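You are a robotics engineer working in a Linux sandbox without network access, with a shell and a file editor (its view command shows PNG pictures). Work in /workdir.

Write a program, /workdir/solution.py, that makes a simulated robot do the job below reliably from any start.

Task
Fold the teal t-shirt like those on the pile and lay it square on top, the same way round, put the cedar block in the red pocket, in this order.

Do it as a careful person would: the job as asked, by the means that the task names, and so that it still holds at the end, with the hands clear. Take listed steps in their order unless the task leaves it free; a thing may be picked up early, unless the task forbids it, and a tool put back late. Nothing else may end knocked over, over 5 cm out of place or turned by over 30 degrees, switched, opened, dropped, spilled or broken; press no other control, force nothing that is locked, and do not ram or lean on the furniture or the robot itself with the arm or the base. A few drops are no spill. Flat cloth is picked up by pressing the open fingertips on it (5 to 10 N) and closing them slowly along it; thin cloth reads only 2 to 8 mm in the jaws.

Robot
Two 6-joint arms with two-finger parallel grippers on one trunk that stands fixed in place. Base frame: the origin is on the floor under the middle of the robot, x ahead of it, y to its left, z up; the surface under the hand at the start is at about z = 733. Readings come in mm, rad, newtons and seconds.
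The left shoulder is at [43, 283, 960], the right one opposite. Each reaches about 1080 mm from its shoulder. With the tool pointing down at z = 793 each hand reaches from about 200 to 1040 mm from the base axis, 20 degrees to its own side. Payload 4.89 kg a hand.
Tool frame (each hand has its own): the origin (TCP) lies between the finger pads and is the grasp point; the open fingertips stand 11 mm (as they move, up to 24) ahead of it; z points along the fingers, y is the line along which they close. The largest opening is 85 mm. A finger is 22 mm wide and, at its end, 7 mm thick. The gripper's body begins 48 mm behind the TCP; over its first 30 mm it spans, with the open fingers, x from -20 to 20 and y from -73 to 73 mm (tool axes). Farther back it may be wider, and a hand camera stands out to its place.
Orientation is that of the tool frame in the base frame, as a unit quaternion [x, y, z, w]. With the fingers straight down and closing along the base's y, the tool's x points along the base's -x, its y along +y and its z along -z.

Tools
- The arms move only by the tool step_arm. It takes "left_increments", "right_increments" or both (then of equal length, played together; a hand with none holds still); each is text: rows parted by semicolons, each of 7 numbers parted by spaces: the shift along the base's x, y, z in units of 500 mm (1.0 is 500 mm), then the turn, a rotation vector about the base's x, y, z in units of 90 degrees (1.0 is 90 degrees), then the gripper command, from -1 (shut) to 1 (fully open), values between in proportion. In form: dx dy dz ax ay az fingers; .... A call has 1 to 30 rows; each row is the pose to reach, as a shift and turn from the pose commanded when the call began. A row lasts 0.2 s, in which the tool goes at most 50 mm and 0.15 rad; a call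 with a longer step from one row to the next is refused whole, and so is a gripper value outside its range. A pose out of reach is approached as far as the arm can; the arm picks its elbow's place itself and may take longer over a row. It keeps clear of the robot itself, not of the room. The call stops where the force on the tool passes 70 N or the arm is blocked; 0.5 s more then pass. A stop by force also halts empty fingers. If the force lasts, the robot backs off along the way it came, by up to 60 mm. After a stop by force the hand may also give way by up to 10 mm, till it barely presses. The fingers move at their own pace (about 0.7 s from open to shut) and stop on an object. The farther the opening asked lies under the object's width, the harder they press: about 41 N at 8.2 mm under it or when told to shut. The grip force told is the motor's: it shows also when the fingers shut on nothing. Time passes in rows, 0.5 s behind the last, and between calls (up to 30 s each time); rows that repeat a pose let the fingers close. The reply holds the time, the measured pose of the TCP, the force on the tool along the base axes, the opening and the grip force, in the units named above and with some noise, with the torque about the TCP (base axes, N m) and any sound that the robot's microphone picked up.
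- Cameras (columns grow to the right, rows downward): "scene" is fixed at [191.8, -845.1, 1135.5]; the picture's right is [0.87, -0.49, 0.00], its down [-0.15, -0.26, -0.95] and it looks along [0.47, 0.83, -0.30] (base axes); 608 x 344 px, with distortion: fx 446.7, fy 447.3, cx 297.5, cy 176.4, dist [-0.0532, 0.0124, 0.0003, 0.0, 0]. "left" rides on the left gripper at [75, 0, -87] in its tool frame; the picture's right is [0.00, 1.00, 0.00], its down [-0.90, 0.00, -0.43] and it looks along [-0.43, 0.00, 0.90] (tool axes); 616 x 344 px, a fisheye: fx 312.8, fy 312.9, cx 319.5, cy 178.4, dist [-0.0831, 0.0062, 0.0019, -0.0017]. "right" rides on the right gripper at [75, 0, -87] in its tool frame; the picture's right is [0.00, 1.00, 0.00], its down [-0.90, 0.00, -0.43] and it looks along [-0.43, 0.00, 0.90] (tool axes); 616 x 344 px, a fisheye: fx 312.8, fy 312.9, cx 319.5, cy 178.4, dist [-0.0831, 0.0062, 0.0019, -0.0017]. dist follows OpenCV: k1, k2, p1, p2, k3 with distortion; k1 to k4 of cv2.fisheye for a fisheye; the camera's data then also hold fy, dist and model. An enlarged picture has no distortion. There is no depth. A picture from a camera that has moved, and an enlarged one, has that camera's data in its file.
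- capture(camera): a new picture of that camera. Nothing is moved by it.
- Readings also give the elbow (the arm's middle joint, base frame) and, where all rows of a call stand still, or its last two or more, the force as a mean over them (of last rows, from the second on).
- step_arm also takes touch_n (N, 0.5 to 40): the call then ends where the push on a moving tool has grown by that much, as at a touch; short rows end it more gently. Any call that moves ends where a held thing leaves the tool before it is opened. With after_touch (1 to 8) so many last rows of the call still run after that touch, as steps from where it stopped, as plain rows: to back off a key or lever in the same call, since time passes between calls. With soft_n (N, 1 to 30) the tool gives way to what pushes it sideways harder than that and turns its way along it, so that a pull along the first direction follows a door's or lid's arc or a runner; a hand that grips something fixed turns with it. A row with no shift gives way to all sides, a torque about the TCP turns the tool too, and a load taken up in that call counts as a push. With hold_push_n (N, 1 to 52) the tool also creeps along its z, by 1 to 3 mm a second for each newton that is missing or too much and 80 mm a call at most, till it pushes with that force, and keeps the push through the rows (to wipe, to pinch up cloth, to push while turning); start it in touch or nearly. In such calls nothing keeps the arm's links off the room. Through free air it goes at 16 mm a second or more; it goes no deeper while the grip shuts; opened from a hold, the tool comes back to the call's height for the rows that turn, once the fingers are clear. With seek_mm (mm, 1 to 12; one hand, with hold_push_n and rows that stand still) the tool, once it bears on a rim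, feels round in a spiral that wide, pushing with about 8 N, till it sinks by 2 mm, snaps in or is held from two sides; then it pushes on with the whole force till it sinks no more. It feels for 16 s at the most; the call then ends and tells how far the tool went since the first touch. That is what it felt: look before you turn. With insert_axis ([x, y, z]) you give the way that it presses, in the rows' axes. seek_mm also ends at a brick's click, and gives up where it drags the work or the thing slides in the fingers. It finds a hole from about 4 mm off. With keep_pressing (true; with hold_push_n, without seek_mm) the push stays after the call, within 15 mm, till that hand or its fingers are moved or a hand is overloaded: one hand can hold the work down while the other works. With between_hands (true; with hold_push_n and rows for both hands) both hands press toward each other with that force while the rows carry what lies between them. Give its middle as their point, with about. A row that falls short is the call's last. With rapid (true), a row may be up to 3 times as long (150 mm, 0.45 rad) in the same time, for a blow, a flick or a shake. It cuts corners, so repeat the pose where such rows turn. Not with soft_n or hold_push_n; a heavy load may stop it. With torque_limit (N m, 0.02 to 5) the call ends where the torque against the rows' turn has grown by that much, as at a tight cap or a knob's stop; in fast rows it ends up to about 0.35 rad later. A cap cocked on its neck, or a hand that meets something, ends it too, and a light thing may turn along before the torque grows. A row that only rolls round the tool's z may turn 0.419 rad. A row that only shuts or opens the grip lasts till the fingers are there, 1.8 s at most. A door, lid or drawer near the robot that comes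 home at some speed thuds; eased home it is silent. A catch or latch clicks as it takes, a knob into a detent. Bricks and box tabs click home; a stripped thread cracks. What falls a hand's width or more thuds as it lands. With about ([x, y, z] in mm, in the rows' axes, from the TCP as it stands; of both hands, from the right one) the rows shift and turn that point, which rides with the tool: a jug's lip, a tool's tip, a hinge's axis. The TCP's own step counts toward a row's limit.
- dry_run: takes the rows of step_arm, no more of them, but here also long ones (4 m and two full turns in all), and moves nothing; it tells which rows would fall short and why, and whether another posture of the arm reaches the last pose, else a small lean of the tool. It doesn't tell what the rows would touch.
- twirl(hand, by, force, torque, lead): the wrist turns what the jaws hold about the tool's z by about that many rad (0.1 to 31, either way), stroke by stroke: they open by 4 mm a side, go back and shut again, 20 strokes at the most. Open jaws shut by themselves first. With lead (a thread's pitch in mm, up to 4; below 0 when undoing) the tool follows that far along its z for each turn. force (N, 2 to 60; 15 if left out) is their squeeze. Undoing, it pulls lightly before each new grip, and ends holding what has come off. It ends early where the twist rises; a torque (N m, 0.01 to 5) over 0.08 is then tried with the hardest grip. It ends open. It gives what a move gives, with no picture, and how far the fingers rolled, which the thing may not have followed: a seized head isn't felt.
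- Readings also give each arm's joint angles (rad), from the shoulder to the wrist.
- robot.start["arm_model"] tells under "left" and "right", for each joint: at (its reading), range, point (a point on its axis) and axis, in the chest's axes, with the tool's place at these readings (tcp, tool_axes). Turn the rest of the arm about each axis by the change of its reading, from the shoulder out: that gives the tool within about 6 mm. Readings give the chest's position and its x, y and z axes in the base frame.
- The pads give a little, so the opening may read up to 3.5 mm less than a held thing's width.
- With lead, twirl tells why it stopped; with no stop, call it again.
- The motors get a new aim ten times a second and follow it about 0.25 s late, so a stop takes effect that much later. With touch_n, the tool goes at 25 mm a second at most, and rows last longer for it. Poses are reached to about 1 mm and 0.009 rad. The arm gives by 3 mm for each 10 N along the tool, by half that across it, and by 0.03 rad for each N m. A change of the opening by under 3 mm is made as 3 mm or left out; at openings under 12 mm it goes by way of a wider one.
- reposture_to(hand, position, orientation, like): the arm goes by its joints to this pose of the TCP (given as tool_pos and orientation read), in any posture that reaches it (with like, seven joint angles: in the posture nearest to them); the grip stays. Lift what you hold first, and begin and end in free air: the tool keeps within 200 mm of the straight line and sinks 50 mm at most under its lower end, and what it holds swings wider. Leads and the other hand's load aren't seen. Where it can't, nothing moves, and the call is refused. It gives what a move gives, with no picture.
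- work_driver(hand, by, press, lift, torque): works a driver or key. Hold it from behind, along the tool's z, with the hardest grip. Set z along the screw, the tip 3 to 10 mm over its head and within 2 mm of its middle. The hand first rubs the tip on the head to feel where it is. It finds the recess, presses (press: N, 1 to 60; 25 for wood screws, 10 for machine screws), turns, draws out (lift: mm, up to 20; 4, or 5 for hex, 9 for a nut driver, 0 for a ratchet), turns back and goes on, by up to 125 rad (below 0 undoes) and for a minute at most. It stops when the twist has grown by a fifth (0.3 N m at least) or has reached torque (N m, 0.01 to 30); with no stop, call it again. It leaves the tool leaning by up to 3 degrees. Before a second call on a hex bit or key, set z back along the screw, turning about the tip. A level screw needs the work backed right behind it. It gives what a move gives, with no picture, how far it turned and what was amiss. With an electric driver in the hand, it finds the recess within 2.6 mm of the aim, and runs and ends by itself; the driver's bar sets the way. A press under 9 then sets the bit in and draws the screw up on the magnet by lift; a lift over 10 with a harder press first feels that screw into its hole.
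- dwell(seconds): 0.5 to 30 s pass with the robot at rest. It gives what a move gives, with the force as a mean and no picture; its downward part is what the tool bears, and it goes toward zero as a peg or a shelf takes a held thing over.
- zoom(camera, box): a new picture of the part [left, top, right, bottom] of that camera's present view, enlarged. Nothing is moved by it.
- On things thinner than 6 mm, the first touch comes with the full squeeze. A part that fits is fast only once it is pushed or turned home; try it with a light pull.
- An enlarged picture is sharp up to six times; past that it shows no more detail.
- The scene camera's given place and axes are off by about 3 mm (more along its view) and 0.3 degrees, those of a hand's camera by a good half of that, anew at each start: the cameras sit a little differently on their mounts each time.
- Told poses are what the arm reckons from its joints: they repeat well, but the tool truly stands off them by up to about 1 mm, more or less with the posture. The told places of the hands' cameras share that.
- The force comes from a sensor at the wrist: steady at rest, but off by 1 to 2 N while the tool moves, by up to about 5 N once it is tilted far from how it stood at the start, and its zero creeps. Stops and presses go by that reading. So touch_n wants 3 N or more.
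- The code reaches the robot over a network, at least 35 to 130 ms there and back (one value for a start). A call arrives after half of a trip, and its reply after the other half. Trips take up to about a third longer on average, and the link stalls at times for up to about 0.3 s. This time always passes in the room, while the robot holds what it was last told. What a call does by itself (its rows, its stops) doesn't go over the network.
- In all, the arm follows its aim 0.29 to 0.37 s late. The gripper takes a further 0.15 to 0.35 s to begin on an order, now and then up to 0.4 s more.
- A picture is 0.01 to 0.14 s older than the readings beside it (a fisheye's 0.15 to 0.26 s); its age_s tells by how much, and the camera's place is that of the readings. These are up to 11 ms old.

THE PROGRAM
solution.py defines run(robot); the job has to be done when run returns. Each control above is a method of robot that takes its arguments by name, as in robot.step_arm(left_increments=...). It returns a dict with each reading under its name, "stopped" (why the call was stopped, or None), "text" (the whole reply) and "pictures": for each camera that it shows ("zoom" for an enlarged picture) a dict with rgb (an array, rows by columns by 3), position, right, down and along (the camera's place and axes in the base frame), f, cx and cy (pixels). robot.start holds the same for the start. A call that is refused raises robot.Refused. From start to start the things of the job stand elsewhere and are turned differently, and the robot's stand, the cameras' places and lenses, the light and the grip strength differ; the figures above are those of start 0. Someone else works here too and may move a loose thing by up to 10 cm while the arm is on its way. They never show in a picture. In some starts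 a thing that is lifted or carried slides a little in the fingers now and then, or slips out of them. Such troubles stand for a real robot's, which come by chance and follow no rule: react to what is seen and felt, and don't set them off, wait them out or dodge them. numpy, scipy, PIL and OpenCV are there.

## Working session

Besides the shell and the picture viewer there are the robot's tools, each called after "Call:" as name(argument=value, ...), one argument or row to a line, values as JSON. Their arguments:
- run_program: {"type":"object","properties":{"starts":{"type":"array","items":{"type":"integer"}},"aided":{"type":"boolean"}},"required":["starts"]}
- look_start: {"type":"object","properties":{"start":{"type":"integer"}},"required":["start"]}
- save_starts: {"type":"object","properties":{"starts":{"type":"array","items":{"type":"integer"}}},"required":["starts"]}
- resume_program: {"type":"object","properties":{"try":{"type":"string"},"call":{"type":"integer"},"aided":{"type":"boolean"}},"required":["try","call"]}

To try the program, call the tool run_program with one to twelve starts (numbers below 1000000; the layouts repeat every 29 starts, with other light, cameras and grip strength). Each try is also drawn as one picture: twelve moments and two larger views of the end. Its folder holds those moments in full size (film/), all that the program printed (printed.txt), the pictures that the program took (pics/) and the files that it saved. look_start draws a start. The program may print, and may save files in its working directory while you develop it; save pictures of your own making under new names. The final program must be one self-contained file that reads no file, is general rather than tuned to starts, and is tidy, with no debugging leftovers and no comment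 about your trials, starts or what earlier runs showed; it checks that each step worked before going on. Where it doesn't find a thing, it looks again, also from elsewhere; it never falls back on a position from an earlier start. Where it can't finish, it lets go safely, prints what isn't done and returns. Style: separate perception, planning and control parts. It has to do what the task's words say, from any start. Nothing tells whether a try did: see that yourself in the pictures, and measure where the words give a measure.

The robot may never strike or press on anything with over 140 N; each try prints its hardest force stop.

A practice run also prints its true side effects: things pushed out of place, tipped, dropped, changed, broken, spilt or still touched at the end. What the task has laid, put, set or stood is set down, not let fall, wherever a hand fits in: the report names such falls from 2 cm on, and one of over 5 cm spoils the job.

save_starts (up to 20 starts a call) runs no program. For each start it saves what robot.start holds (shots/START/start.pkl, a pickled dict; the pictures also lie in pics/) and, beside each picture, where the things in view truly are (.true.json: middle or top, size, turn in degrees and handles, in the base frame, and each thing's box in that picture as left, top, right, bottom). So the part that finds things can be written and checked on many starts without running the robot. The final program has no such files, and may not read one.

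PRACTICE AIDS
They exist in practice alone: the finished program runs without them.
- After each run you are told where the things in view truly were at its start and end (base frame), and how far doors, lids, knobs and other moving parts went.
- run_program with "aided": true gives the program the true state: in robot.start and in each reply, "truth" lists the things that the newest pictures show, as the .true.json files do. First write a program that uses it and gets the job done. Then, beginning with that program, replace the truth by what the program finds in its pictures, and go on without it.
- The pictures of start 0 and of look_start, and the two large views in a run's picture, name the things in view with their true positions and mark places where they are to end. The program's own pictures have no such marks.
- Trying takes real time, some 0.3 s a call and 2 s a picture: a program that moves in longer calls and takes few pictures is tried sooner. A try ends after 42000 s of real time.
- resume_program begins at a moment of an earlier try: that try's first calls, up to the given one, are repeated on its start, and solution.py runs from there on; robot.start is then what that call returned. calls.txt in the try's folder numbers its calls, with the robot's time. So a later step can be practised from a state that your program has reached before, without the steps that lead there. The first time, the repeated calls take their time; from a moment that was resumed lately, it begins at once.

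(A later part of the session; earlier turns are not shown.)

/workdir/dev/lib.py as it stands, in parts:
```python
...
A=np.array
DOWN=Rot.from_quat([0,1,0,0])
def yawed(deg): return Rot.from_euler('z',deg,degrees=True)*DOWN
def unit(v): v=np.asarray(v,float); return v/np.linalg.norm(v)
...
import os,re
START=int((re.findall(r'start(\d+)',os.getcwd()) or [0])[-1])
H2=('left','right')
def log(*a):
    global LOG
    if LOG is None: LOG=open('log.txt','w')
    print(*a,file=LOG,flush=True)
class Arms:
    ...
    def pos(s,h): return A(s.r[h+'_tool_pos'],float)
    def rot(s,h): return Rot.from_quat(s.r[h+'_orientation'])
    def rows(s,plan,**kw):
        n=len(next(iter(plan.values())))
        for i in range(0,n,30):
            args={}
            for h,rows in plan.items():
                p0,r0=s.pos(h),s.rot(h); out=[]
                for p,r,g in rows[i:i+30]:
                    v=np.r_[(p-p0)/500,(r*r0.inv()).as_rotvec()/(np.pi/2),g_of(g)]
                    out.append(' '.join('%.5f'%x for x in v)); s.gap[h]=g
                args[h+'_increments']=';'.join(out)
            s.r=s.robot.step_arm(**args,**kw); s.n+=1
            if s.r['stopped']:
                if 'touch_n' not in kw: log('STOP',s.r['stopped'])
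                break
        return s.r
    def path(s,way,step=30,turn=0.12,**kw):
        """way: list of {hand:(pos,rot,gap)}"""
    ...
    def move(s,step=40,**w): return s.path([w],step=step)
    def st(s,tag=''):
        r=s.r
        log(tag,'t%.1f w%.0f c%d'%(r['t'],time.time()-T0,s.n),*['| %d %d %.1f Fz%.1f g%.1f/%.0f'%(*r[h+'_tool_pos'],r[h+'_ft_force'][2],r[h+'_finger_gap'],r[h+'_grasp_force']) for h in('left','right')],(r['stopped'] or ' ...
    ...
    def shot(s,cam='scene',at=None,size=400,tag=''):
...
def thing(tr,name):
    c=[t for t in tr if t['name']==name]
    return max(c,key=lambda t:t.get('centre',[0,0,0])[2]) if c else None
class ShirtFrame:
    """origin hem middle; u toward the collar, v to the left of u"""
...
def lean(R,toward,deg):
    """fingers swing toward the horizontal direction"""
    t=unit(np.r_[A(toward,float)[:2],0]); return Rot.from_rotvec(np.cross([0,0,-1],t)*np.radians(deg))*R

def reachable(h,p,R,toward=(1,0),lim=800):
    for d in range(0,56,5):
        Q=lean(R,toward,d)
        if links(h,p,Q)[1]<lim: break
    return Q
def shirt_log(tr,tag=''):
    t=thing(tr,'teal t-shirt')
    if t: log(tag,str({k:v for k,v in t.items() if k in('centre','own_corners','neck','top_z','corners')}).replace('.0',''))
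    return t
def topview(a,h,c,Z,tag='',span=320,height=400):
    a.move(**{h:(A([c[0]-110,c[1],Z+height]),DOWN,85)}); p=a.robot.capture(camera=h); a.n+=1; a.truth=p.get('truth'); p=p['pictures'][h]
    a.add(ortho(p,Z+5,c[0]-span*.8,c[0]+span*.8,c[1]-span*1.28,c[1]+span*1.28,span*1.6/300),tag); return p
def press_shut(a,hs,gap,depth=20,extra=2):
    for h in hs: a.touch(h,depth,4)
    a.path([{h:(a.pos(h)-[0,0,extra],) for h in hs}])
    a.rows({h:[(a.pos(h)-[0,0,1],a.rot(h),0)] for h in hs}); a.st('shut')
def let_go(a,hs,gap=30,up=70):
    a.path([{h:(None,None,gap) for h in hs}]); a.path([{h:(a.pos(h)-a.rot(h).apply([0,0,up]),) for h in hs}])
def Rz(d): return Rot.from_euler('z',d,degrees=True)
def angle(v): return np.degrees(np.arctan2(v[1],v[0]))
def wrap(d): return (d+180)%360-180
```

```bash
cd /workdir; cat > dev/show.py <<'E'
import sys,glob,cv2,numpy as np,os,re
last=sorted(glob.glob('/workdir/runs/*'))[-1]; pre=os.path.basename(last).split('_')[0]
ds=sorted(glob.glob(f'/workdir/runs/{pre}_*'),key=lambda d:int(re.findall(r'start(\d+)',d)[0])); rows=[]
pick=[int(x) for x in sys.argv[1].split(',')] if len(sys.argv)>1 and sys.argv[1]!='all' else None
pat=sys.argv[2] if len(sys.argv)>2 else '.'
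for d in ds:
    print('##',os.path.basename(d))
    if os.path.exists(d+'/log.txt'): print(''.join(re.sub(r"[\[\]{}',:]",'',l)[:260].rstrip()+'\n' for l in open(d+'/log.txt') if re.search(pat,l)),end='')
    t=[]
    for f in sorted(glob.glob(d+'/sheet*.jpg')):
        im=cv2.imread(f); t+=[im[i:i+300,j:j+480] for i in range(0,len(im),300) for j in(0,480,960)]
    t=[x for x in t if x.mean()>2]
    if pick: t=[t[i] for i in pick if -len(t)<=i<len(t)]
    if t: rows.append(t)
n=max(map(len,rows)); rows=[np.hstack(t+[t[0]*0]*(n-len(t))) for t in rows]
if n<=2 and len(rows)>2:
    k=4//n; rows+=[rows[0]*0]*(-len(rows)%k); rows=[np.hstack(rows[i:i+k]) for i in range(0,len(rows),k)]
im=np.vstack(rows); f=min(1,1900/im.shape[1],1600/im.shape[0])
cv2.imwrite('/workdir/dev/v.jpg',cv2.resize(im,None,fx=f,fy=f,interpolation=cv2.INTER_AREA))
E
python3 dev/show.py all '^(grip|STOP|2 |[0-9]+ [ch] | t)'
```

```text
## 007_start11
0 c fold 0
2 centre 755 113 745 corners 842 -113 746 836 304 745 677 312 744 669 -117 742 top_z 774 own_corners 773 -108 745 715 -115 755 784 215 755 701 230 756 neck 747 310 739
grip t79.0 w670 c35 | 762 85 764.4 Fz15.0 g7.3/14 | 479 -150 1037.1 Fz0.0 g85.1/0
 t102.6 w940 c46 | 618 514 1042.8 Fz0.0 g85.1/0 | 479 -150 1036.9 Fz0.2 g85.1/0
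## 007_start40
60 c fold 35
2 centre 698 106 744 corners 776 -125 743 790 294 746 614 299 745 612 -121 751 top_z 773 own_corners 709 -122 746 665 -114 754 735 208 764 640 226 750 neck 701 303 739
grip t81.4 w661 c35 | 700 97 770.0 Fz-1.0 g0.0/18 | 479 -150 1037.2 Fz-0.4 g85.1/0
 t105.3 w692 c46 | 616 514 1041.3 Fz-0.4 g85.1/0 | 479 -150 1037.2 Fz-0.3 g85.1/0
## 007_start69
120 h fold 0
2 centre 637 103 744 corners 716 -128 744 730 290 746 552 297 742 547 -124 747 top_z 772 own_corners 650 -123 752 599 -117 754 672 205 761 585 218 750 neck 643 301 739
grip t80.0 w666 c35 | 641 107 766.3 Fz16.3 g4.8/18 | 479 -150 1036.9 Fz0.1 g85.3/0
 t101.0 w948 c46 | 617 514 1041.2 Fz-0.3 g85.3/0 | 480 -150 1036.7 Fz-0.2 g85.3/0
## 007_start98
60 h open 0
2 centre 684 120 750 corners 777 -117 747 772 308 745 616 307 745 609 -107 739 top_z 795 own_corners 710 -107 742 644 -82 759 720 213 758 689 182 761 neck 694 322 744
grip t78.5 w640 c35 | 702 308 763.3 Fz17.7 g2.5/82 | 479 -150 1036.8 Fz-0.1 g84.7/0
 t99.6 w792 c46 | 617 514 1041.9 Fz0.2 g85.1/0 | 480 -150 1036.6 Fz-0.8 g84.7/0
## 007_start127
60 c open 0
2 centre 696 109 745 corners 774 -123 744 782 297 749 617 305 741 612 -120 739 top_z 775 own_corners 708 -119 751 669 -114 756 734 209 770 635 228 750 neck 696 307 739
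grip t83.0 w641 c35 | 701 -105 765.1 Fz14.2 g10.0/3 | 479 -150 1036.7 Fz0.1 g85.2/0
 t105.8 w894 c46 | 617 514 1042.1 Fz0.1 g84.8/0 | 479 -150 1036.5 Fz0.6 g85.2/0
## 007_start156
60 c side 0
2 centre 696 105 745 corners 773 -125 742 785 292 745 617 301 743 611 -121 741 top_z 775 own_corners 705 -122 746 668 -108 755 726 216 763 652 221 755 neck 697 301 739
grip t82.3 w682 c35 | 624 -11 765.2 Fz17.2 g4.1/58 | 479 -150 1036.6 Fz-0.2 g85.3/0
 t102.2 w950 c46 | 617 514 1042.6 Fz0.1 g84.8/0 | 479 -149 1036.5 Fz0.1 g85.3/0
## 007_start185
120 h fold 35
2 centre 637 109 745 corners 716 -119 743 719 299 745 561 310 744 554 -122 739 top_z 774 own_corners 649 -119 750 617 -120 759 690 211 767 592 227 758 neck 630 307 739
grip t78.3 w636 c35 | 640 96 771.3 Fz-0.1 g0.0/45 | 480 -149 1036.9 Fz0.1 g85.2/0
 t100.0 w667 c46 | 618 514 1042.1 Fz-0.3 g85.2/0 | 480 -149 1036.8 Fz0.1 g85.2/0
## 007_start214
0 h side 0
2 centre 756 112 745 corners 844 -113 740 839 303 744 678 311 743 671 -117 745 top_z 771 own_corners 776 -113 746 718 -113 761 790 209 766 701 229 754 neck 749 310 739
```

View /workdir/dev/v.jpg

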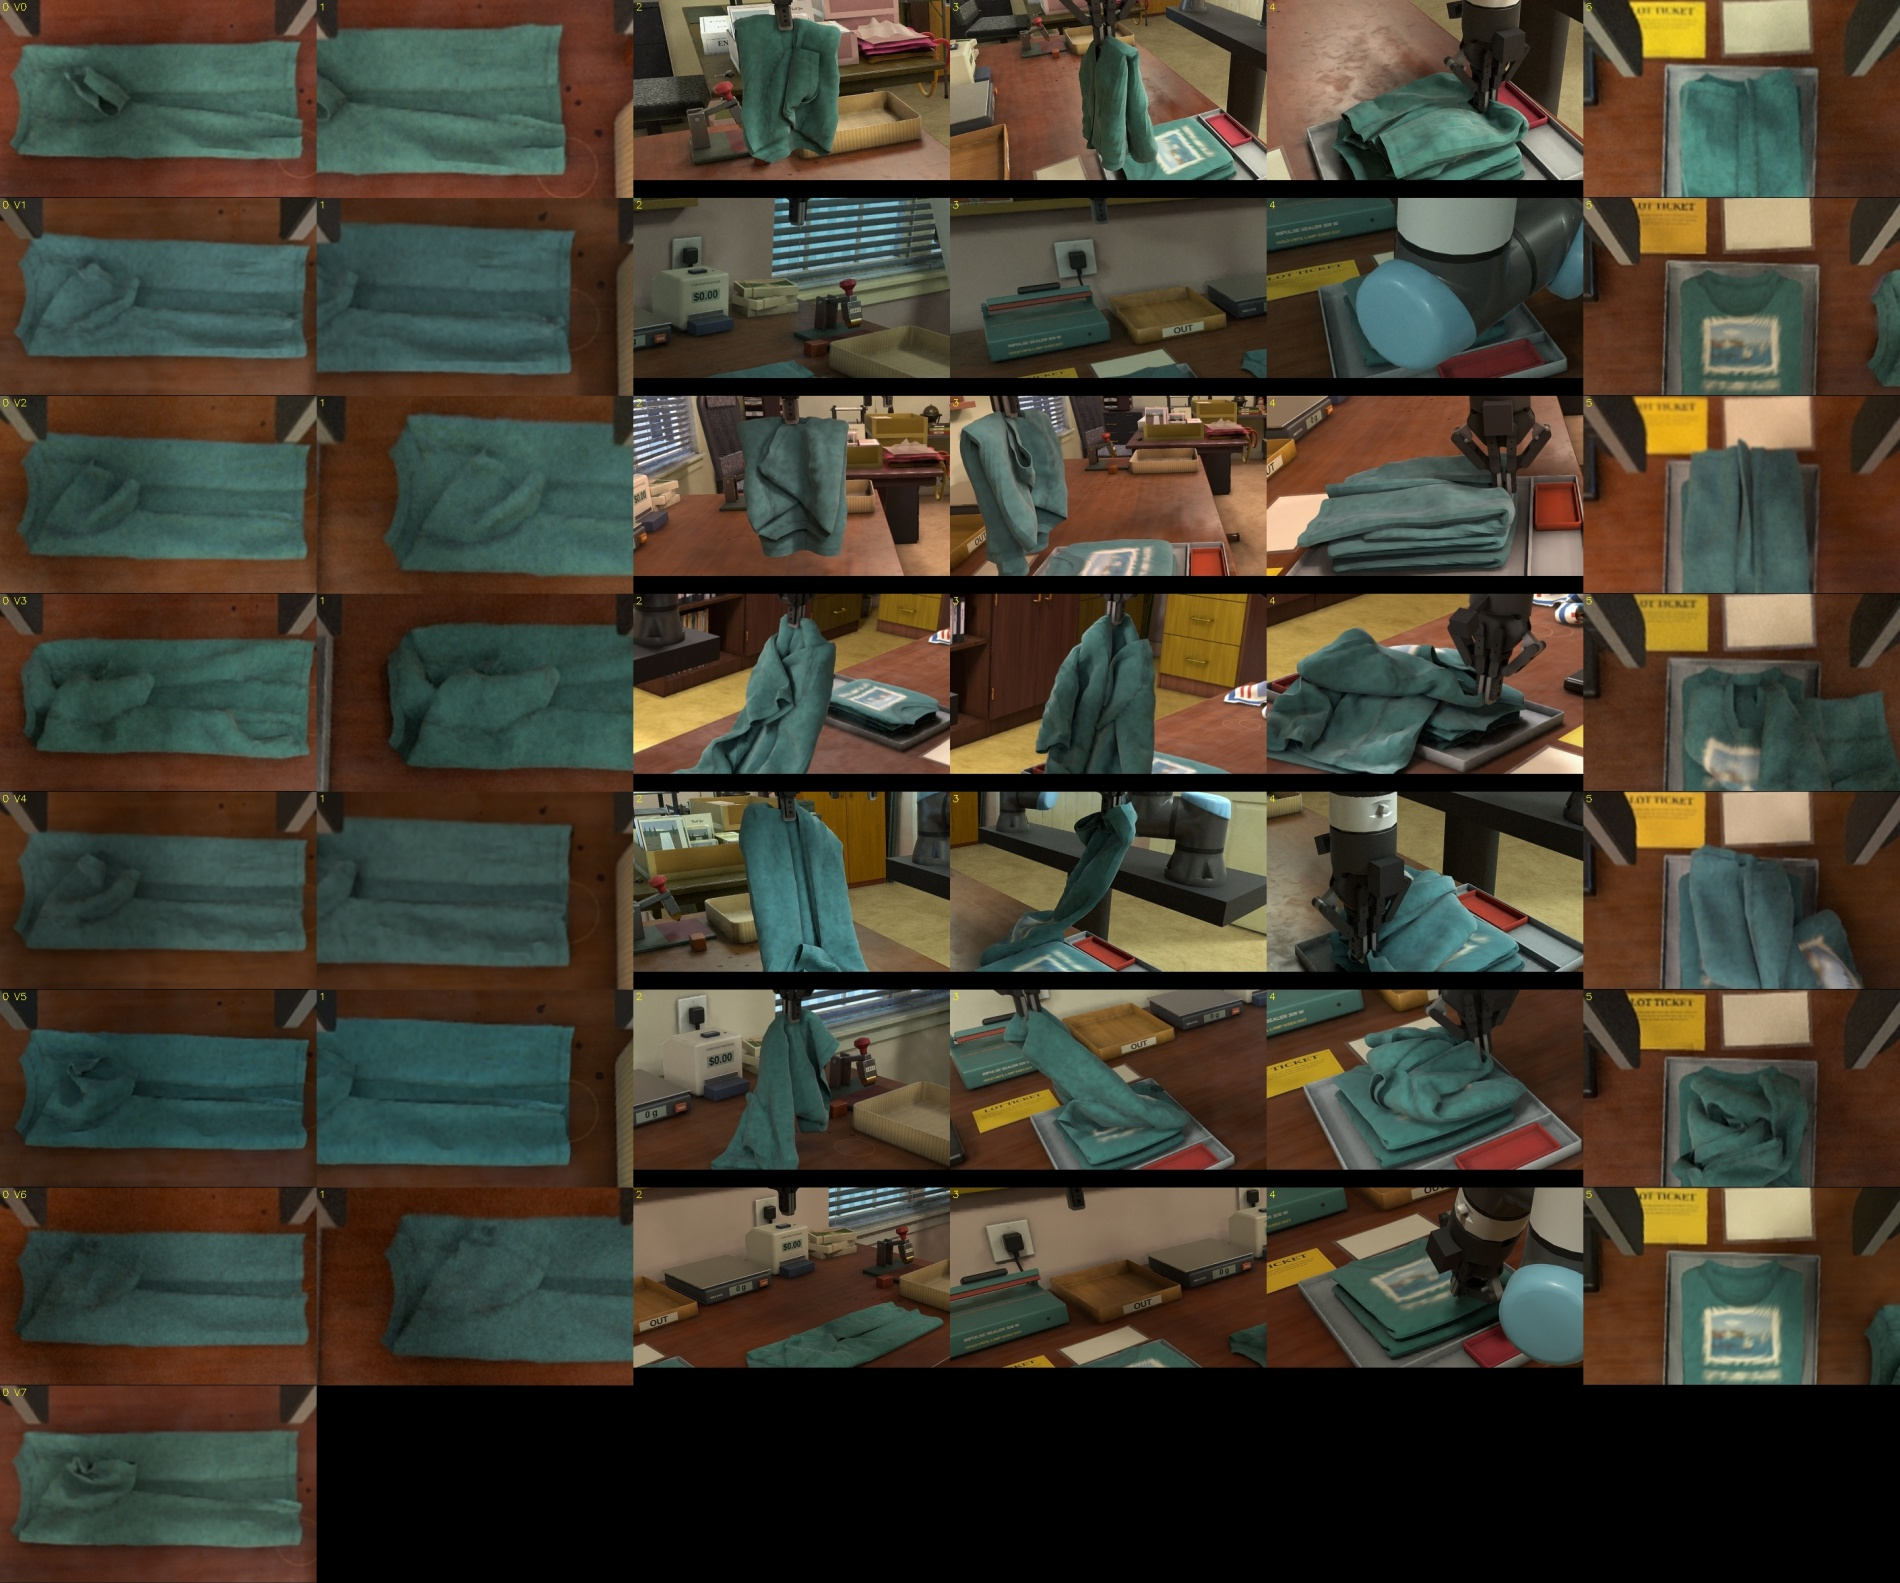

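```bash
cd /workdir; grep -h -E '^(half|over)' runs/007_start11/log.txt runs/007_start69/log.txt; tr '\n' ';' < runs/007_start11/calls.txt | sed 's/ s step_arm//g'
```

```text
half t60.0 w599 c25 | 504 436 1001.1 Fz0.0 g0.0/68 | 617 297 896.6 Fz0.5 g0.0/68 
over t60.9 w601 c26 | 504 436 1001.1 Fz0.5 g0.0/68 | 617 295 905.5 Fz0.2 g0.0/67 
half t61.2 w589 c25 | 653 44 871.4 Fz0.2 g0.0/70 | 554 -106 838.6 Fz0.1 g0.0/70 
over t62.1 w590 c26 | 653 35 876.5 Fz-0.4 g0.0/71 | 554 -104 849.4 Fz-1.1 g0.0/71 
1 5.1;2 6.6;3 8.1;4 9.1;5 11.2;6 17.2;7 22.7;8 24.3;9 25.6;10 25.7 s capture;11 28.4;12 29.9;13 31.4;14 32.4;15 34.0;16 38.9;17 40.5;18 41.8;19 45.3;20 48.9;21 49.0 s capture;22 52.7;23 55.1;24 57.4;25 58.4;26 60.0;27 60.9;28 62.5;29 63.8;30 67.4;31 69.3;32 69.4 s capture;33 73.0;34 75.4;35 76.4;36 79.0;37 82.8;38 82.9 s zoom;39 88.2;40 88.3 s zoom;41 94.3;42 94.4 s zoom;43 95.9;44 97.3;45 100.8;46 102.6;47 102.7 s capture;
```

```bash
cd /workdir; cp solution.py dev/exp_A.py; python3 - <<'E'
s=open('dev/lib.py').read()
s=s.replace("""            if s.r['stopped']:
""","""            err=max(np.linalg.norm(s.pos(h)-rows[i:i+30][-1][0]) for h,rows in plan.items())
            if err>8 and not s.r['stopped'] and 'hold_push_n' not in kw: log('STOP short %.0f'%err,[l for l in s.r['text'].split('\\n') if not re.match(r'(left_|right_|t:|chest|.* joints allow)',l)])
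            if s.r['stopped']:
""")
open('dev/lib.py','w').write(s)
E
cat > solution.py <<'E'
import sys; sys.path.insert(0,'/workdir/dev')
from lib import *
def run(robot):
    V=START//29%6
    book,G,FV=[(0,56,98),(1,56,98),(0,80,94),(1,80,94),(2,40,98),(2,64,90)][V]
    log('var',book,G,FV)
    a=Arms(robot); tr=robot.start['truth']; T=thing(tr,'teal t-shirt'); S=ShirtFrame(T); Z=thing(tr,'cedar block')['foot_top_z'][0]
    pile=thing(tr,'folded teal t-shirt'); st=a.st; a.st=lambda *x:None
    C=S(225,0,Z+100); E=C[0]-280; yc=C[1]; gap=30
    P={'left':S(420,FV,Z+34),'right':S(18,FV,Z+34)}
    R={h:reachable(h,P[h],DOWN) for h in P}
    a.path([{h:(P[h]+[0,0,100],R[h],gap) for h in P},{h:(P[h],) for h in P}],step=45)
    press_shut(a,H2,gap)
    p0={h:a.pos(h) for h in P}; mid=(p0['left']+p0['right'])/2; half=(p0['left']-p0['right'])/2; half[2]=0; half*=1+4/400
    def both(m,ang,ln=0):
        Q=Rz(ang); o={}
        for h,sg in(('left',1),('right',-1)):
            p=A(m,float)+sg*Q.apply(half); o[h]=(p,reachable(h,p,lean(Q*DOWN,[1,0],ln)))
        return o
    xe=E+45; y0=yc-10; z0=Z+24
    a.path([both(mid+[0,5,60],0),both(mid+[-10,60,200],0),both([mid[0],yc,z0+330],-20),both([(mid[0]+xe+400)/2,yc,z0+360],-55),both([xe+400,y0,z0+360],-90)],step=35)
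    a.path([both([xe+370,y0,z0+335],-90),both([xe+200,y0,z0+175],-90,20),both([xe+60,y0,z0+45],-90,30),both([xe,y0,z0+8],-90,30)],step=25)
    tipx=(a.pos('left')+a.rot('left').apply([0,0,23]))[0]
    let_go(a,H2); xh=tipx-13
    a.move(left=([500,yc+330,Z+300],DOWN),right=(None,DOWN)); topview(a,'right',[xh+150,y0,Z],Z,f'V{V}',span=220,height=350); T=shirt_log(a.truth,'1'); log('xh',xh)
    # ---- second side
    oc=A(T['own_corners']); hem=max(oc[:2],key=lambda p:p[0]); yh=hem[1]; yn=T['neck'][1]
    P={'left':A([T['neck'][0]+FV,yn-15,Z+34]),'right':A([hem[0]-(166-FV),yh+18,Z+34])}
    a.path([{h:(P[h]+[0,0,70],yawed(-90),gap) for h in P},{h:(P[h],) for h in P}],step=45)
    press_shut(a,H2,gap); p={h:a.pos(h) for h in P}; Wd=2*FV-10
    prof=[[(0.85,35),(.45,125),(.1,165),(.3,150),(.6,95),(.87,35),(1,10)],
          [(0.85,35),(.45,125),(.15,160),(-.1,165),(.15,150),(.5,100),(.85,35),(1,10)],
          [(0.85,35),(.45,125),(.1,170),(.35,160),(.65,120),(.9,55),(1,10)]][book]
    way=[{h:(A([xh+5+(Wd-18)*f,p[h][1]+(2 if h=='left' else -2),z0+z]),) for h in P} for f,z in prof]
    k=4 if book==1 else 3
    a.path(way[:k],step=25); a.shot(at=A([xh+80,y0,Z+80]),size=300); a.path(way[k:],step=20); let_go(a,H2)
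    Cs=A([xh+Wd/2,(yh+yn)/2,Z])
    a.move(left=([500,yc+330,Z+300],DOWN)); topview(a,'right',Cs+[30,0,0],Z,span=190,height=330); T=shirt_log(a.truth,'2')
    # ---- half fold and transfer
    pc=A(pile['corners'])[:,:2]; far=pc[np.argsort(pc[:,0])[2:]]; d=far[0]-far[1]; u=unit([abs(d[1]),-d[0]*np.sign(d[1])]); ctr=far.mean(0)-95*u; zt=pile['top_z']
    ax=A([0,1.]); g=A([A(T['corners'])[:,0].mean(),T['neck'][1]-215]); rot=wrap(angle(u)-angle(ax)); yaw0=0
    a.path([{'right':([480,-150,Z+300],yawed(0)),'left':(np.r_[g,Z+150],yawed(yaw0),G)},{'left':(np.r_[g,Z+48],)}],step=45)
    press_shut(a,['left'],G,35,2); st('grip'); p=a.pos('left'); Lh=225-G/2
    a.path([{'left':(p+[0,0,60],)},{'left':(np.r_[g,zt+Lh+55],)}],step=25)
    a.shot(at=a.pos('left')-[0,0,130],size=250)
    g2=ctr-u*112+u*(G/2-5); R1=yawed(yaw0+rot)
    a.path([{'left':(np.r_[g2+u*(Lh+5),zt+Lh+45],R1)}],step=25)
    way=[]; Lq=Lh
    for f in (0,.15,.35,.6,.85,1):
        xx=Lq*(1-f); zz=.6*Lq*(1-f)+.4*Lq*np.sqrt(1-f*f); Q=lean(R1,u,45*min(1,f*1.3))
        way.append({'left':(np.r_[g2+u*xx,zt+zz+10]-Q.apply([0,0,23]),Q)})
    a.path(way,step=15); st('laid'); a.shot(at=np.r_[ctr,zt],size=200); let_go(a,['left'],40)
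    a.move(left=(None,DOWN)); topview(a,'left',np.r_[ctr+[20,0],Z],zt+5,span=200,height=280); shirt_log(a.truth,'4'); log('ctr',ctr,u); st(); a.shot(at=np.r_[ctr,zt],size=200)
E
```

```text
(no output)
```

Call:
run_program(
  starts=[11,40,69,98,127,156],
  aided=true,
)

```text
start 11: the program ran to its end; ended at 88 s after 40 calls; force stops 0; side effects: none; picture: runs/008_start11/film.png
truly, at the start (base frame, mm): teal t-shirt middle [728.0, 108.0, 740.0], its own corners (two of the hem, then the upper outer ends) [[959.0, -59.0, 739.0], [960.0, 274.0, 740.0], [614.0, 361.0, 740.0], [613.0, -144.0, 740.0]], the middle of its top edge [525.0, 109.0, 739.0], 100% lying open; cedar block middle [813.0, -212.0, 751.0], turned 177.0 degrees; red pocket top [500.0, 484.0, 742.0], turned -92.0 degrees; folded teal t-shirt middle [674.0, 515.0, 771.0]; folded teal t-shirt middle [668.0, 521.0, 751.0]; keeping tray middle [635.0, 520.0, 745.0], turned -92.0 degrees; sleeved postcard middle [880.0, 475.0, 738.0], turned 93.0 degrees; lot ticket middle [876.0, 645.0, 738.0], turned -90.0 degrees; library seal press lever middle [794.0, 823.0, 870.0], turned to -0.0 degrees (shut 0.0, open 26.0)
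truly, at the end (base frame, mm): teal t-shirt middle [691.0, 511.0, 798.0], its own corners (two of the hem, then the upper outer ends) [[722.0, 531.0, 787.0], [705.0, 418.0, 779.0], [773.0, 424.0, 743.0], [777.0, 584.0, 781.0]], the middle of its top edge [771.0, 509.0, 795.0], 25% lying open; cedar block middle [813.0, -212.0, 751.0], turned 177.0 degrees; red pocket top [500.0, 484.0, 742.0], turned -92.0 degrees; folded teal t-shirt middle [674.0, 515.0, 770.0]; keeping tray middle [635.0, 520.0, 745.0], turned -92.0 degrees; folded teal t-shirt middle [668.0, 521.0, 751.0]; shallow basket middle [620.0, -298.0, 762.0], turned -89.0 degrees; library seal press lever middle [794.0, 823.0, 870.0], turned to -0.0 degrees (shut 0.0, open 26.0); sleeved postcard middle [880.0, 475.0, 738.0], turned 93.0 degrees
truly, parts that move: library seal press lever turns from 0 (shut) to 26 (open) degrees: -0 at the start, -0 to -0 on the way, -0 at the end; postal scale tare key slides from 0 (shut) to 3 (open) mm: -0 at the start, -0 to -0 on the way, -0 at the end; postage printer print key slides from 0 (shut) to 3 (open) mm: -0 at the start, -0 to -0 on the way, -0 at the end; desk right top drawer slides from 0 (shut) to 360 (open) mm: 0 at the start, 0 to 0 on the way, 0 at the end; numbering press knob turns from 0 (shut) to 18 (open) degrees: -0 at the start, -0 to -0 on the way, -0 at the end; desk right second drawer slides from 0 (shut) to 360 (open) mm: 0 at the start, 0 to 0 on the way, 0 at the end; library seal press seal die slides from 0 (shut) to 16 (open) mm: -0 at the start, -0 to -0 on the way, -0 at the end; sleeve heat sealer bar turns from 0 (shut) to 24 (open) degrees: -0 at the start, -0 to -0 on the way, -0 at the end

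start 40: the program ran to its end; ended at 88 s after 40 calls; force stops 0; side effects: none; picture: runs/008_start40/film.png
truly, at the start (base frame, mm): teal t-shirt middle [728.0, 108.0, 740.0], its own corners (two of the hem, then the upper outer ends) [[959.0, -59.0, 739.0], [960.0, 274.0, 740.0], [614.0, 361.0, 740.0], [612.0, -144.0, 740.0]], the middle of its top edge [525.0, 109.0, 739.0], 100% lying open; cedar block middle [813.0, -212.0, 751.0], turned 177.0 degrees; red pocket top [500.0, 484.0, 742.0], turned -92.0 degrees; shallow basket middle [620.0, -298.0, 762.0], turned -89.0 degrees; folded teal t-shirt middle [674.0, 515.0, 771.0]; keeping tray middle [635.0, 520.0, 745.0], turned -92.0 degrees; folded teal t-shirt middle [668.0, 521.0, 751.0]; numbering press knob middle [846.0, -326.0, 813.0], turned to -0.0 degrees (shut 0.0, open 18.0); numbering press middle [850.0, -326.0, 780.0], turned -88.0 degrees; desk right top drawer middle [647.0, -165.0, 584.0], slid to 0.0 (shut 0.0, open 360.0); sleeved postcard middle [880.0, 475.0, 738.0], turned 93.0 degrees
truly, at the end (base frame, mm): teal t-shirt middle [672.0, 523.0, 799.0], its own corners (two of the hem, then the upper outer ends) [[745.0, 527.0, 788.0], [727.0, 495.0, 782.0], [754.0, 551.0, 789.0], [716.0, 477.0, 794.0]], the middle of its top edge [775.0, 503.0, 785.0], 24% lying open; cedar block middle [813.0, -212.0, 751.0], turned 177.0 degrees; red pocket top [500.0, 484.0, 742.0], turned -92.0 degrees; folded teal t-shirt middle [674.0, 515.0, 770.0]; keeping tray middle [635.0, 520.0, 745.0], turned -92.0 degrees; folded teal t-shirt middle [668.0, 521.0, 751.0]; shallow basket middle [620.0, -298.0, 762.0], turned -89.0 degrees; library seal press lever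 middle [794.0, 823.0, 870.0], turned to -0.0 degrees (shut 0.0, open 26.0); sleeved postcard middle [880.0, 475.0, 738.0], turned 93.0 degrees
truly, parts that move: numbering press knob turns from 0 (shut) to 18 (open) degrees: -0 at the start, -0 to -0 on the way, -0 at the end; desk right top drawer slides from 0 (shut) to 360 (open) mm: 0 at the start, 0 to 0 on the way, 0 at the end; postal scale tare key slides from 0 (shut) to 3 (open) mm: -0 at the start, -0 to -0 on the way, -0 at the end; postage printer print key slides from 0 (shut) to 3 (open) mm: -0 at the start, -0 to -0 on the way, -0 at the end; desk right second drawer slides from 0 (shut) to 360 (open) mm: 0 at the start, 0 to 0 on the way, 0 at the end; library seal press lever turns from 0 (shut) to 26 (open) degrees: -0 at the start, -0 to -0 on the way, -0 at the end; library seal press seal die slides from 0 (shut) to 16 (open) mm: -0 at the start, -0 to -0 on the way, -0 at the end; sleeve heat sealer bar turns from 0 (shut) to 24 (open) degrees: -0 at the start, -0 to -0 on the way, -0 at the end

start 69: the program ran to its end; ended at 88 s after 40 calls; force stops 0; side effects: none; picture: runs/008_start69/film.png
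truly, at the start (base frame, mm): teal t-shirt middle [728.0, 108.0, 740.0], its own corners (two of the hem, then the upper outer ends) [[959.0, -59.0, 739.0], [960.0, 274.0, 740.0], [614.0, 361.0, 740.0], [612.0, -144.0, 740.0]], the middle of its top edge [525.0, 109.0, 739.0], 100% lying open; cedar block middle [813.0, -212.0, 751.0], turned 177.0 degrees; red pocket top [500.0, 484.0, 742.0], turned -92.0 degrees; folded teal t-shirt middle [674.0, 515.0, 771.0]; folded teal t-shirt middle [668.0, 521.0, 751.0]; keeping tray middle [635.0, 520.0, 745.0], turned -92.0 degrees; sleeved postcard middle [880.0, 475.0, 738.0], turned 93.0 degrees; lot ticket middle [876.0, 645.0, 738.0], turned -90.0 degrees
truly, at the end (base frame, mm): teal t-shirt middle [696.0, 513.0, 799.0], its own corners (two of the hem, then the upper outer ends) [[671.0, 506.0, 782.0], [702.0, 481.0, 782.0], [769.0, 409.0, 742.0], [736.0, 526.0, 781.0]], the middle of its top edge [771.0, 494.0, 782.0], 27% lying open; cedar block middle [813.0, -212.0, 751.0], turned 177.0 degrees; red pocket top [500.0, 484.0, 742.0], turned -92.0 degrees; folded teal t-shirt middle [674.0, 515.0, 770.0]; keeping tray middle [635.0, 520.0, 745.0], turned -92.0 degrees; folded teal t-shirt middle [668.0, 521.0, 751.0]; shallow basket middle [620.0, -298.0, 762.0], turned -89.0 degrees; library seal press lever middle [794.0, 823.0, 870.0], turned to -0.0 degrees (shut 0.0, open 26.0); sleeved postcard middle [880.0, 475.0, 738.0], turned 93.0 degrees
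truly, parts that move: postal scale tare key slides from 0 (shut) to 3 (open) mm: -0 at the start, -0 to -0 on the way, -0 at the end; postage printer print key slides from 0 (shut) to 3 (open) mm: -0 at the start, -0 to -0 on the way, -0 at the end; desk right top drawer slides from 0 (shut) to 360 (open) mm: 0 at the start, 0 to 0 on the way, 0 at the end; numbering press knob turns from 0 (shut) to 18 (open) degrees: -0 at the start, -0 to -0 on the way, -0 at the end; desk right second drawer slides from 0 (shut) to 360 (open) mm: 0 at the start, 0 to 0 on the way, 0 at the end; library seal press lever turns from 0 (shut) to 26 (open) degrees: -0 at the start, -0 to -0 on the way, -0 at the end; library seal press seal die slides from 0 (shut) to 16 (open) mm: -0 at the start, -0 to -0 on the way, -0 at the end; sleeve heat sealer bar turns from 0 (shut) to 24 (open) degrees: -0 at the start, -0 to -0 on the way, -0 at the end

start 98: the program ran to its end; ended at 85 s after 40 calls; force stops 0; side effects: none; picture: runs/008_start98/film.png
truly, at the start (base frame, mm): teal t-shirt middle [728.0, 108.0, 740.0], its own corners (two of the hem, then the upper outer ends) [[959.0, -59.0, 739.0], [960.0, 274.0, 740.0], [614.0, 361.0, 740.0], [613.0, -144.0, 740.0]], the middle of its top edge [525.0, 109.0, 739.0], 100% lying open; cedar block middle [813.0, -212.0, 751.0], turned 177.0 degrees; red pocket top [500.0, 484.0, 742.0], turned -92.0 degrees; folded teal t-shirt middle [674.0, 515.0, 771.0]; folded teal t-shirt middle [668.0, 521.0, 751.0]; keeping tray middle [635.0, 520.0, 745.0], turned -92.0 degrees; shallow basket middle [620.0, -298.0, 762.0], turned -89.0 degrees; sleeved postcard middle [880.0, 475.0, 738.0], turned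 93.0 degrees; numbering press knob middle [846.0, -326.0, 813.0], turned to -0.0 degrees (shut 0.0, open 18.0)
truly, at the end (base frame, mm): teal t-shirt middle [671.0, 521.0, 802.0], its own corners (two of the hem, then the upper outer ends) [[724.0, 565.0, 784.0], [685.0, 479.0, 782.0], [759.0, 534.0, 792.0], [754.0, 515.0, 782.0]], the middle of its top edge [769.0, 501.0, 789.0], 25% lying open; cedar block middle [813.0, -212.0, 751.0], turned 177.0 degrees; red pocket top [500.0, 484.0, 742.0], turned -92.0 degrees; folded teal t-shirt middle [673.0, 515.0, 770.0]; keeping tray middle [635.0, 520.0, 745.0], turned -92.0 degrees; folded teal t-shirt middle [668.0, 521.0, 751.0]; shallow basket middle [620.0, -298.0, 762.0], turned -89.0 degrees; library seal press lever middle [794.0, 823.0, 870.0], turned to -0.0 degrees (shut 0.0, open 26.0); sleeved postcard middle [880.0, 475.0, 738.0], turned 93.0 degrees
truly, parts that move: numbering press knob turns from 0 (shut) to 18 (open) degrees: -0 at the start, -0 to -0 on the way, -0 at the end; postal scale tare key slides from 0 (shut) to 3 (open) mm: -0 at the start, -0 to -0 on the way, -0 at the end; postage printer print key slides from 0 (shut) to 3 (open) mm: -0 at the start, -0 to -0 on the way, -0 at the end; desk right top drawer slides from 0 (shut) to 360 (open) mm: 0 at the start, 0 to 0 on the way, 0 at the end; desk right second drawer slides from 0 (shut) to 360 (open) mm: 0 at the start, 0 to 0 on the way, 0 at the end; library seal press lever turns from 0 (shut) to 26 (open) degrees: -0 at the start, -0 to -0 on the way, -0 at the end; library seal press seal die slides from 0 (shut) to 16 (open) mm: -0 at the start, -0 to -0 on the way, -0 at the end; sleeve heat sealer bar turns from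 0 (shut) to 24 (open) degrees: -0 at the start, -0 to -0 on the way, -0 at the end

start 127: the program ran to its end; ended at 86 s after 40 calls; force stops 0; side effects: none; picture: runs/008_start127/film.png
truly, at the start (base frame, mm): teal t-shirt middle [728.0, 108.0, 740.0], its own corners (two of the hem, then the upper outer ends) [[959.0, -59.0, 739.0], [960.0, 274.0, 740.0], [614.0, 361.0, 740.0], [612.0, -144.0, 740.0]], the middle of its top edge [525.0, 109.0, 739.0], 100% lying open; cedar block middle [813.0, -212.0, 751.0], turned 177.0 degrees; red pocket top [500.0, 484.0, 742.0], turned -92.0 degrees; shallow basket middle [620.0, -298.0, 762.0], turned -89.0 degrees; numbering press knob middle [846.0, -326.0, 813.0], turned to -0.0 degrees (shut 0.0, open 18.0); folded teal t-shirt middle [674.0, 515.0, 771.0]; keeping tray middle [635.0, 520.0, 745.0], turned -92.0 degrees; folded teal t-shirt middle [668.0, 521.0, 751.0]
truly, at the end (base frame, mm): teal t-shirt middle [684.0, 523.0, 802.0], its own corners (two of the hem, then the upper outer ends) [[710.0, 571.0, 781.0], [696.0, 450.0, 782.0], [770.0, 445.0, 778.0], [769.0, 555.0, 782.0]], the middle of its top edge [768.0, 527.0, 791.0], 27% lying open; cedar block middle [813.0, -212.0, 751.0], turned 177.0 degrees; red pocket top [500.0, 484.0, 742.0], turned -92.0 degrees; folded teal t-shirt middle [674.0, 515.0, 770.0]; keeping tray middle [635.0, 520.0, 745.0], turned -92.0 degrees; folded teal t-shirt middle [668.0, 521.0, 751.0]; shallow basket middle [620.0, -298.0, 762.0], turned -89.0 degrees; library seal press lever middle [794.0, 823.0, 870.0], turned to -0.0 degrees (shut 0.0, open 26.0); sleeved postcard middle [880.0, 475.0, 738.0], turned 93.0 degrees
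truly, parts that move: numbering press knob turns from 0 (shut) to 18 (open) degrees: -0 at the start, -0 to -0 on the way, -0 at the end; postal scale tare key slides from 0 (shut) to 3 (open) mm: -0 at the start, -0 to -0 on the way, -0 at the end; desk right top drawer slides from 0 (shut) to 360 (open) mm: 0 at the start, 0 to 0 on the way, 0 at the end; desk right second drawer slides from 0 (shut) to 360 (open) mm: 0 at the start, 0 to 0 on the way, 0 at the end; library seal press lever turns from 0 (shut) to 26 (open) degrees: -0 at the start, -0 to -0 on the way, -0 at the end; library seal press seal die slides from 0 (shut) to 16 (open) mm: -0 at the start, -0 to -0 on the way, -0 at the end; sleeve heat sealer bar turns from 0 (shut) to 24 (open) degrees: -0 at the start, -0 to -0 on the way, -0 at the end

start 156: the program ran to its end; ended at 85 s after 40 calls; force stops 0; side effects: none; picture: runs/008_start156/film.png
truly, at the start (base frame, mm): teal t-shirt middle [728.0, 108.0, 740.0], its own corners (two of the hem, then the upper outer ends) [[959.0, -59.0, 739.0], [960.0, 274.0, 740.0], [614.0, 361.0, 740.0], [613.0, -144.0, 740.0]], the middle of its top edge [525.0, 109.0, 739.0], 100% lying open; cedar block middle [813.0, -212.0, 751.0], turned 177.0 degrees; red pocket top [500.0, 484.0, 742.0], turned -92.0 degrees; keeping tray middle [635.0, 520.0, 745.0], turned -92.0 degrees; folded teal t-shirt middle [674.0, 515.0, 771.0]; shallow basket middle [620.0, -298.0, 762.0], turned -89.0 degrees; folded teal t-shirt middle [668.0, 521.0, 751.0]; numbering press knob middle [846.0, -326.0, 813.0], turned to -0.0 degrees (shut 0.0, open 18.0)
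truly, at the end (base frame, mm): teal t-shirt middle [661.0, 516.0, 801.0], its own corners (two of the hem, then the upper outer ends) [[752.0, 543.0, 783.0], [736.0, 477.0, 792.0], [726.0, 540.0, 801.0], [694.0, 502.0, 785.0]], the middle of its top edge [777.0, 496.0, 783.0], 24% lying open; cedar block middle [813.0, -212.0, 751.0], turned 177.0 degrees; red pocket top [500.0, 484.0, 742.0], turned -92.0 degrees; folded teal t-shirt middle [674.0, 515.0, 770.0]; keeping tray middle [635.0, 520.0, 745.0], turned -92.0 degrees; folded teal t-shirt middle [668.0, 521.0, 751.0]; shallow basket middle [620.0, -298.0, 762.0], turned -89.0 degrees; library seal press lever middle [794.0, 823.0, 870.0], turned to -0.0 degrees (shut 0.0, open 26.0); sleeved postcard middle [880.0, 475.0, 738.0], turned 93.0 degrees
truly, parts that move: numbering press knob turns from 0 (shut) to 18 (open) degrees: -0 at the start, -0 to -0 on the way, -0 at the end; postal scale tare key slides from 0 (shut) to 3 (open) mm: -0 at the start, -0 to -0 on the way, -0 at the end; postage printer print key slides from 0 (shut) to 3 (open) mm: -0 at the start, -0 to -0 on the way, -0 at the end; desk right top drawer slides from 0 (shut) to 360 (open) mm: 0 at the start, 0 to 0 on the way, 0 at the end; desk right second drawer slides from 0 (shut) to 360 (open) mm: 0 at the start, 0 to 0 on the way, 0 at the end; library seal press lever turns from 0 (shut) to 26 (open) degrees: -0 at the start, -0 to -0 on the way, -0 at the end; library seal press seal die slides from 0 (shut) to 16 (open) mm: -0 at the start, -0 to -0 on the way, -0 at the end; sleeve heat sealer bar turns from 0 (shut) to 24 (open) degrees: -0 at the start, -0 to -0 on the way, -0 at the end
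```

```bash
cd /workdir; python3 dev/show.py all '^(grip|STOP|2 |4 |var)'
```

```text
## 008_start11
var 0 56 98
2 centre 602 114 745 corners 685 -115 748 660 326 743 508 302 747 501 -112 750 top_z 765 own_corners 556 -112 739 652 -110 739 565 231 743 648 229 739 neck 608 311 739
grip t65.8 w523 c29 | 589 96 764.0 Fz16.5 g8.1/2 | 480 -150 1037.6 Fz0.2 g84.8/0
4 centre 691 511 798 corners 589 475 790 781 410 766 761 627 783 571 555 798 top_z 830 own_corners 722 531 787 705 418 779 773 424 743 777 584 781 neck 771 509 795
## 008_start40
var 1 56 98
2 centre 592 112 745 corners 509 -120 749 682 -117 747 677 303 754 497 298 739 top_z 761 own_corners 584 -113 739 627 -114 739 539 227 744 648 226 739 neck 589 306 739
grip t65.9 w489 c29 | 592 90 763.8 Fz16.2 g5.2/18 | 480 -150 1037.2 Fz0.2 g85.1/0
4 centre 672 523 799 corners 620 411 790 787 474 783 774 606 789 569 588 778 top_z 832 own_corners 745 527 788 727 495 782 754 551 789 716 477 794 neck 775 503 785
## 008_start69
var 0 80 94
2 centre 590 117 744 corners 683 -113 751 682 299 739 500 307 745 493 -110 752 top_z 758 own_corners 554 -111 739 632 -112 739 549 226 743 642 228 739 neck 590 316 739
STOP short 8
grip t66.1 w495 c29 | 592 101 762.8 Fz24.9 g48.3/9 | 479 -149 1037.2 Fz0.1 g85.3/0
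STOP short 11
4 centre 696 513 799 corners 608 451 790 784 414 763 779 613 815 590 560 796 top_z 831 own_corners 671 506 782 702 481 782 769 409 742 736 526 781 neck 771 494 782
## 008_start98
var 1 80 94
2 centre 583 116 745 corners 493 -112 744 676 -114 746 669 311 752 501 313 748 top_z 762 own_corners 558 -112 739 619 -115 739 522 227 743 649 224 739 neck 581 317 739
STOP short 11
grip t63.9 w567 c29 | 587 104 765.4 Fz27.9 g24.3/8 | 479 -149 1037.9 Fz0.3 g85.1/0
STOP short 13
4 centre 671 521 802 corners 770 427 790 766 615 801 579 590 791 578 456 783 top_z 835 own_corners 724 565 784 685 479 782 759 534 792 754 515 782 neck 769 501 789
## 008_start127
var 2 40 98
2 centre 599 113 746 corners 498 -114 749 700 -117 750 679 301 765 498 302 743 top_z 768 own_corners 557 -113 739 661 -115 739 587 227 743 642 221 739 neck 596 310 739
grip t63.5 w522 c29 | 595 95 764.3 Fz10.7 g4.8/10 | 479 -150 1037.2 Fz-0.3 g85.2/0
4 centre 684 523 802 corners 681 410 792 788 450 781 740 656 804 563 543 798 top_z 837 own_corners 710 571 781 696 450 782 770 445 778 769 555 782 neck 768 527 791
## 008_start156
var 2 64 90
2 centre 585 125 747 corners 499 -108 741 684 -105 746 661 315 758 507 312 746 top_z 770 own_corners 566 -112 739 628 -96 739 558 239 743 632 215 739 neck 587 322 739
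grip t63.7 w678 c29 | 590 107 765.3 Fz19.2 g6.8/13 | 479 -150 1037.1 Fz0.5 g85.3/0
STOP short 9
4 centre 661 516 801 corners 728 401 775 773 576 802 585 603 821 582 455 795 top_z 832 own_corners 752 543 783 736 477 792 726 540 801 694 502 785 neck 777 496 783
```

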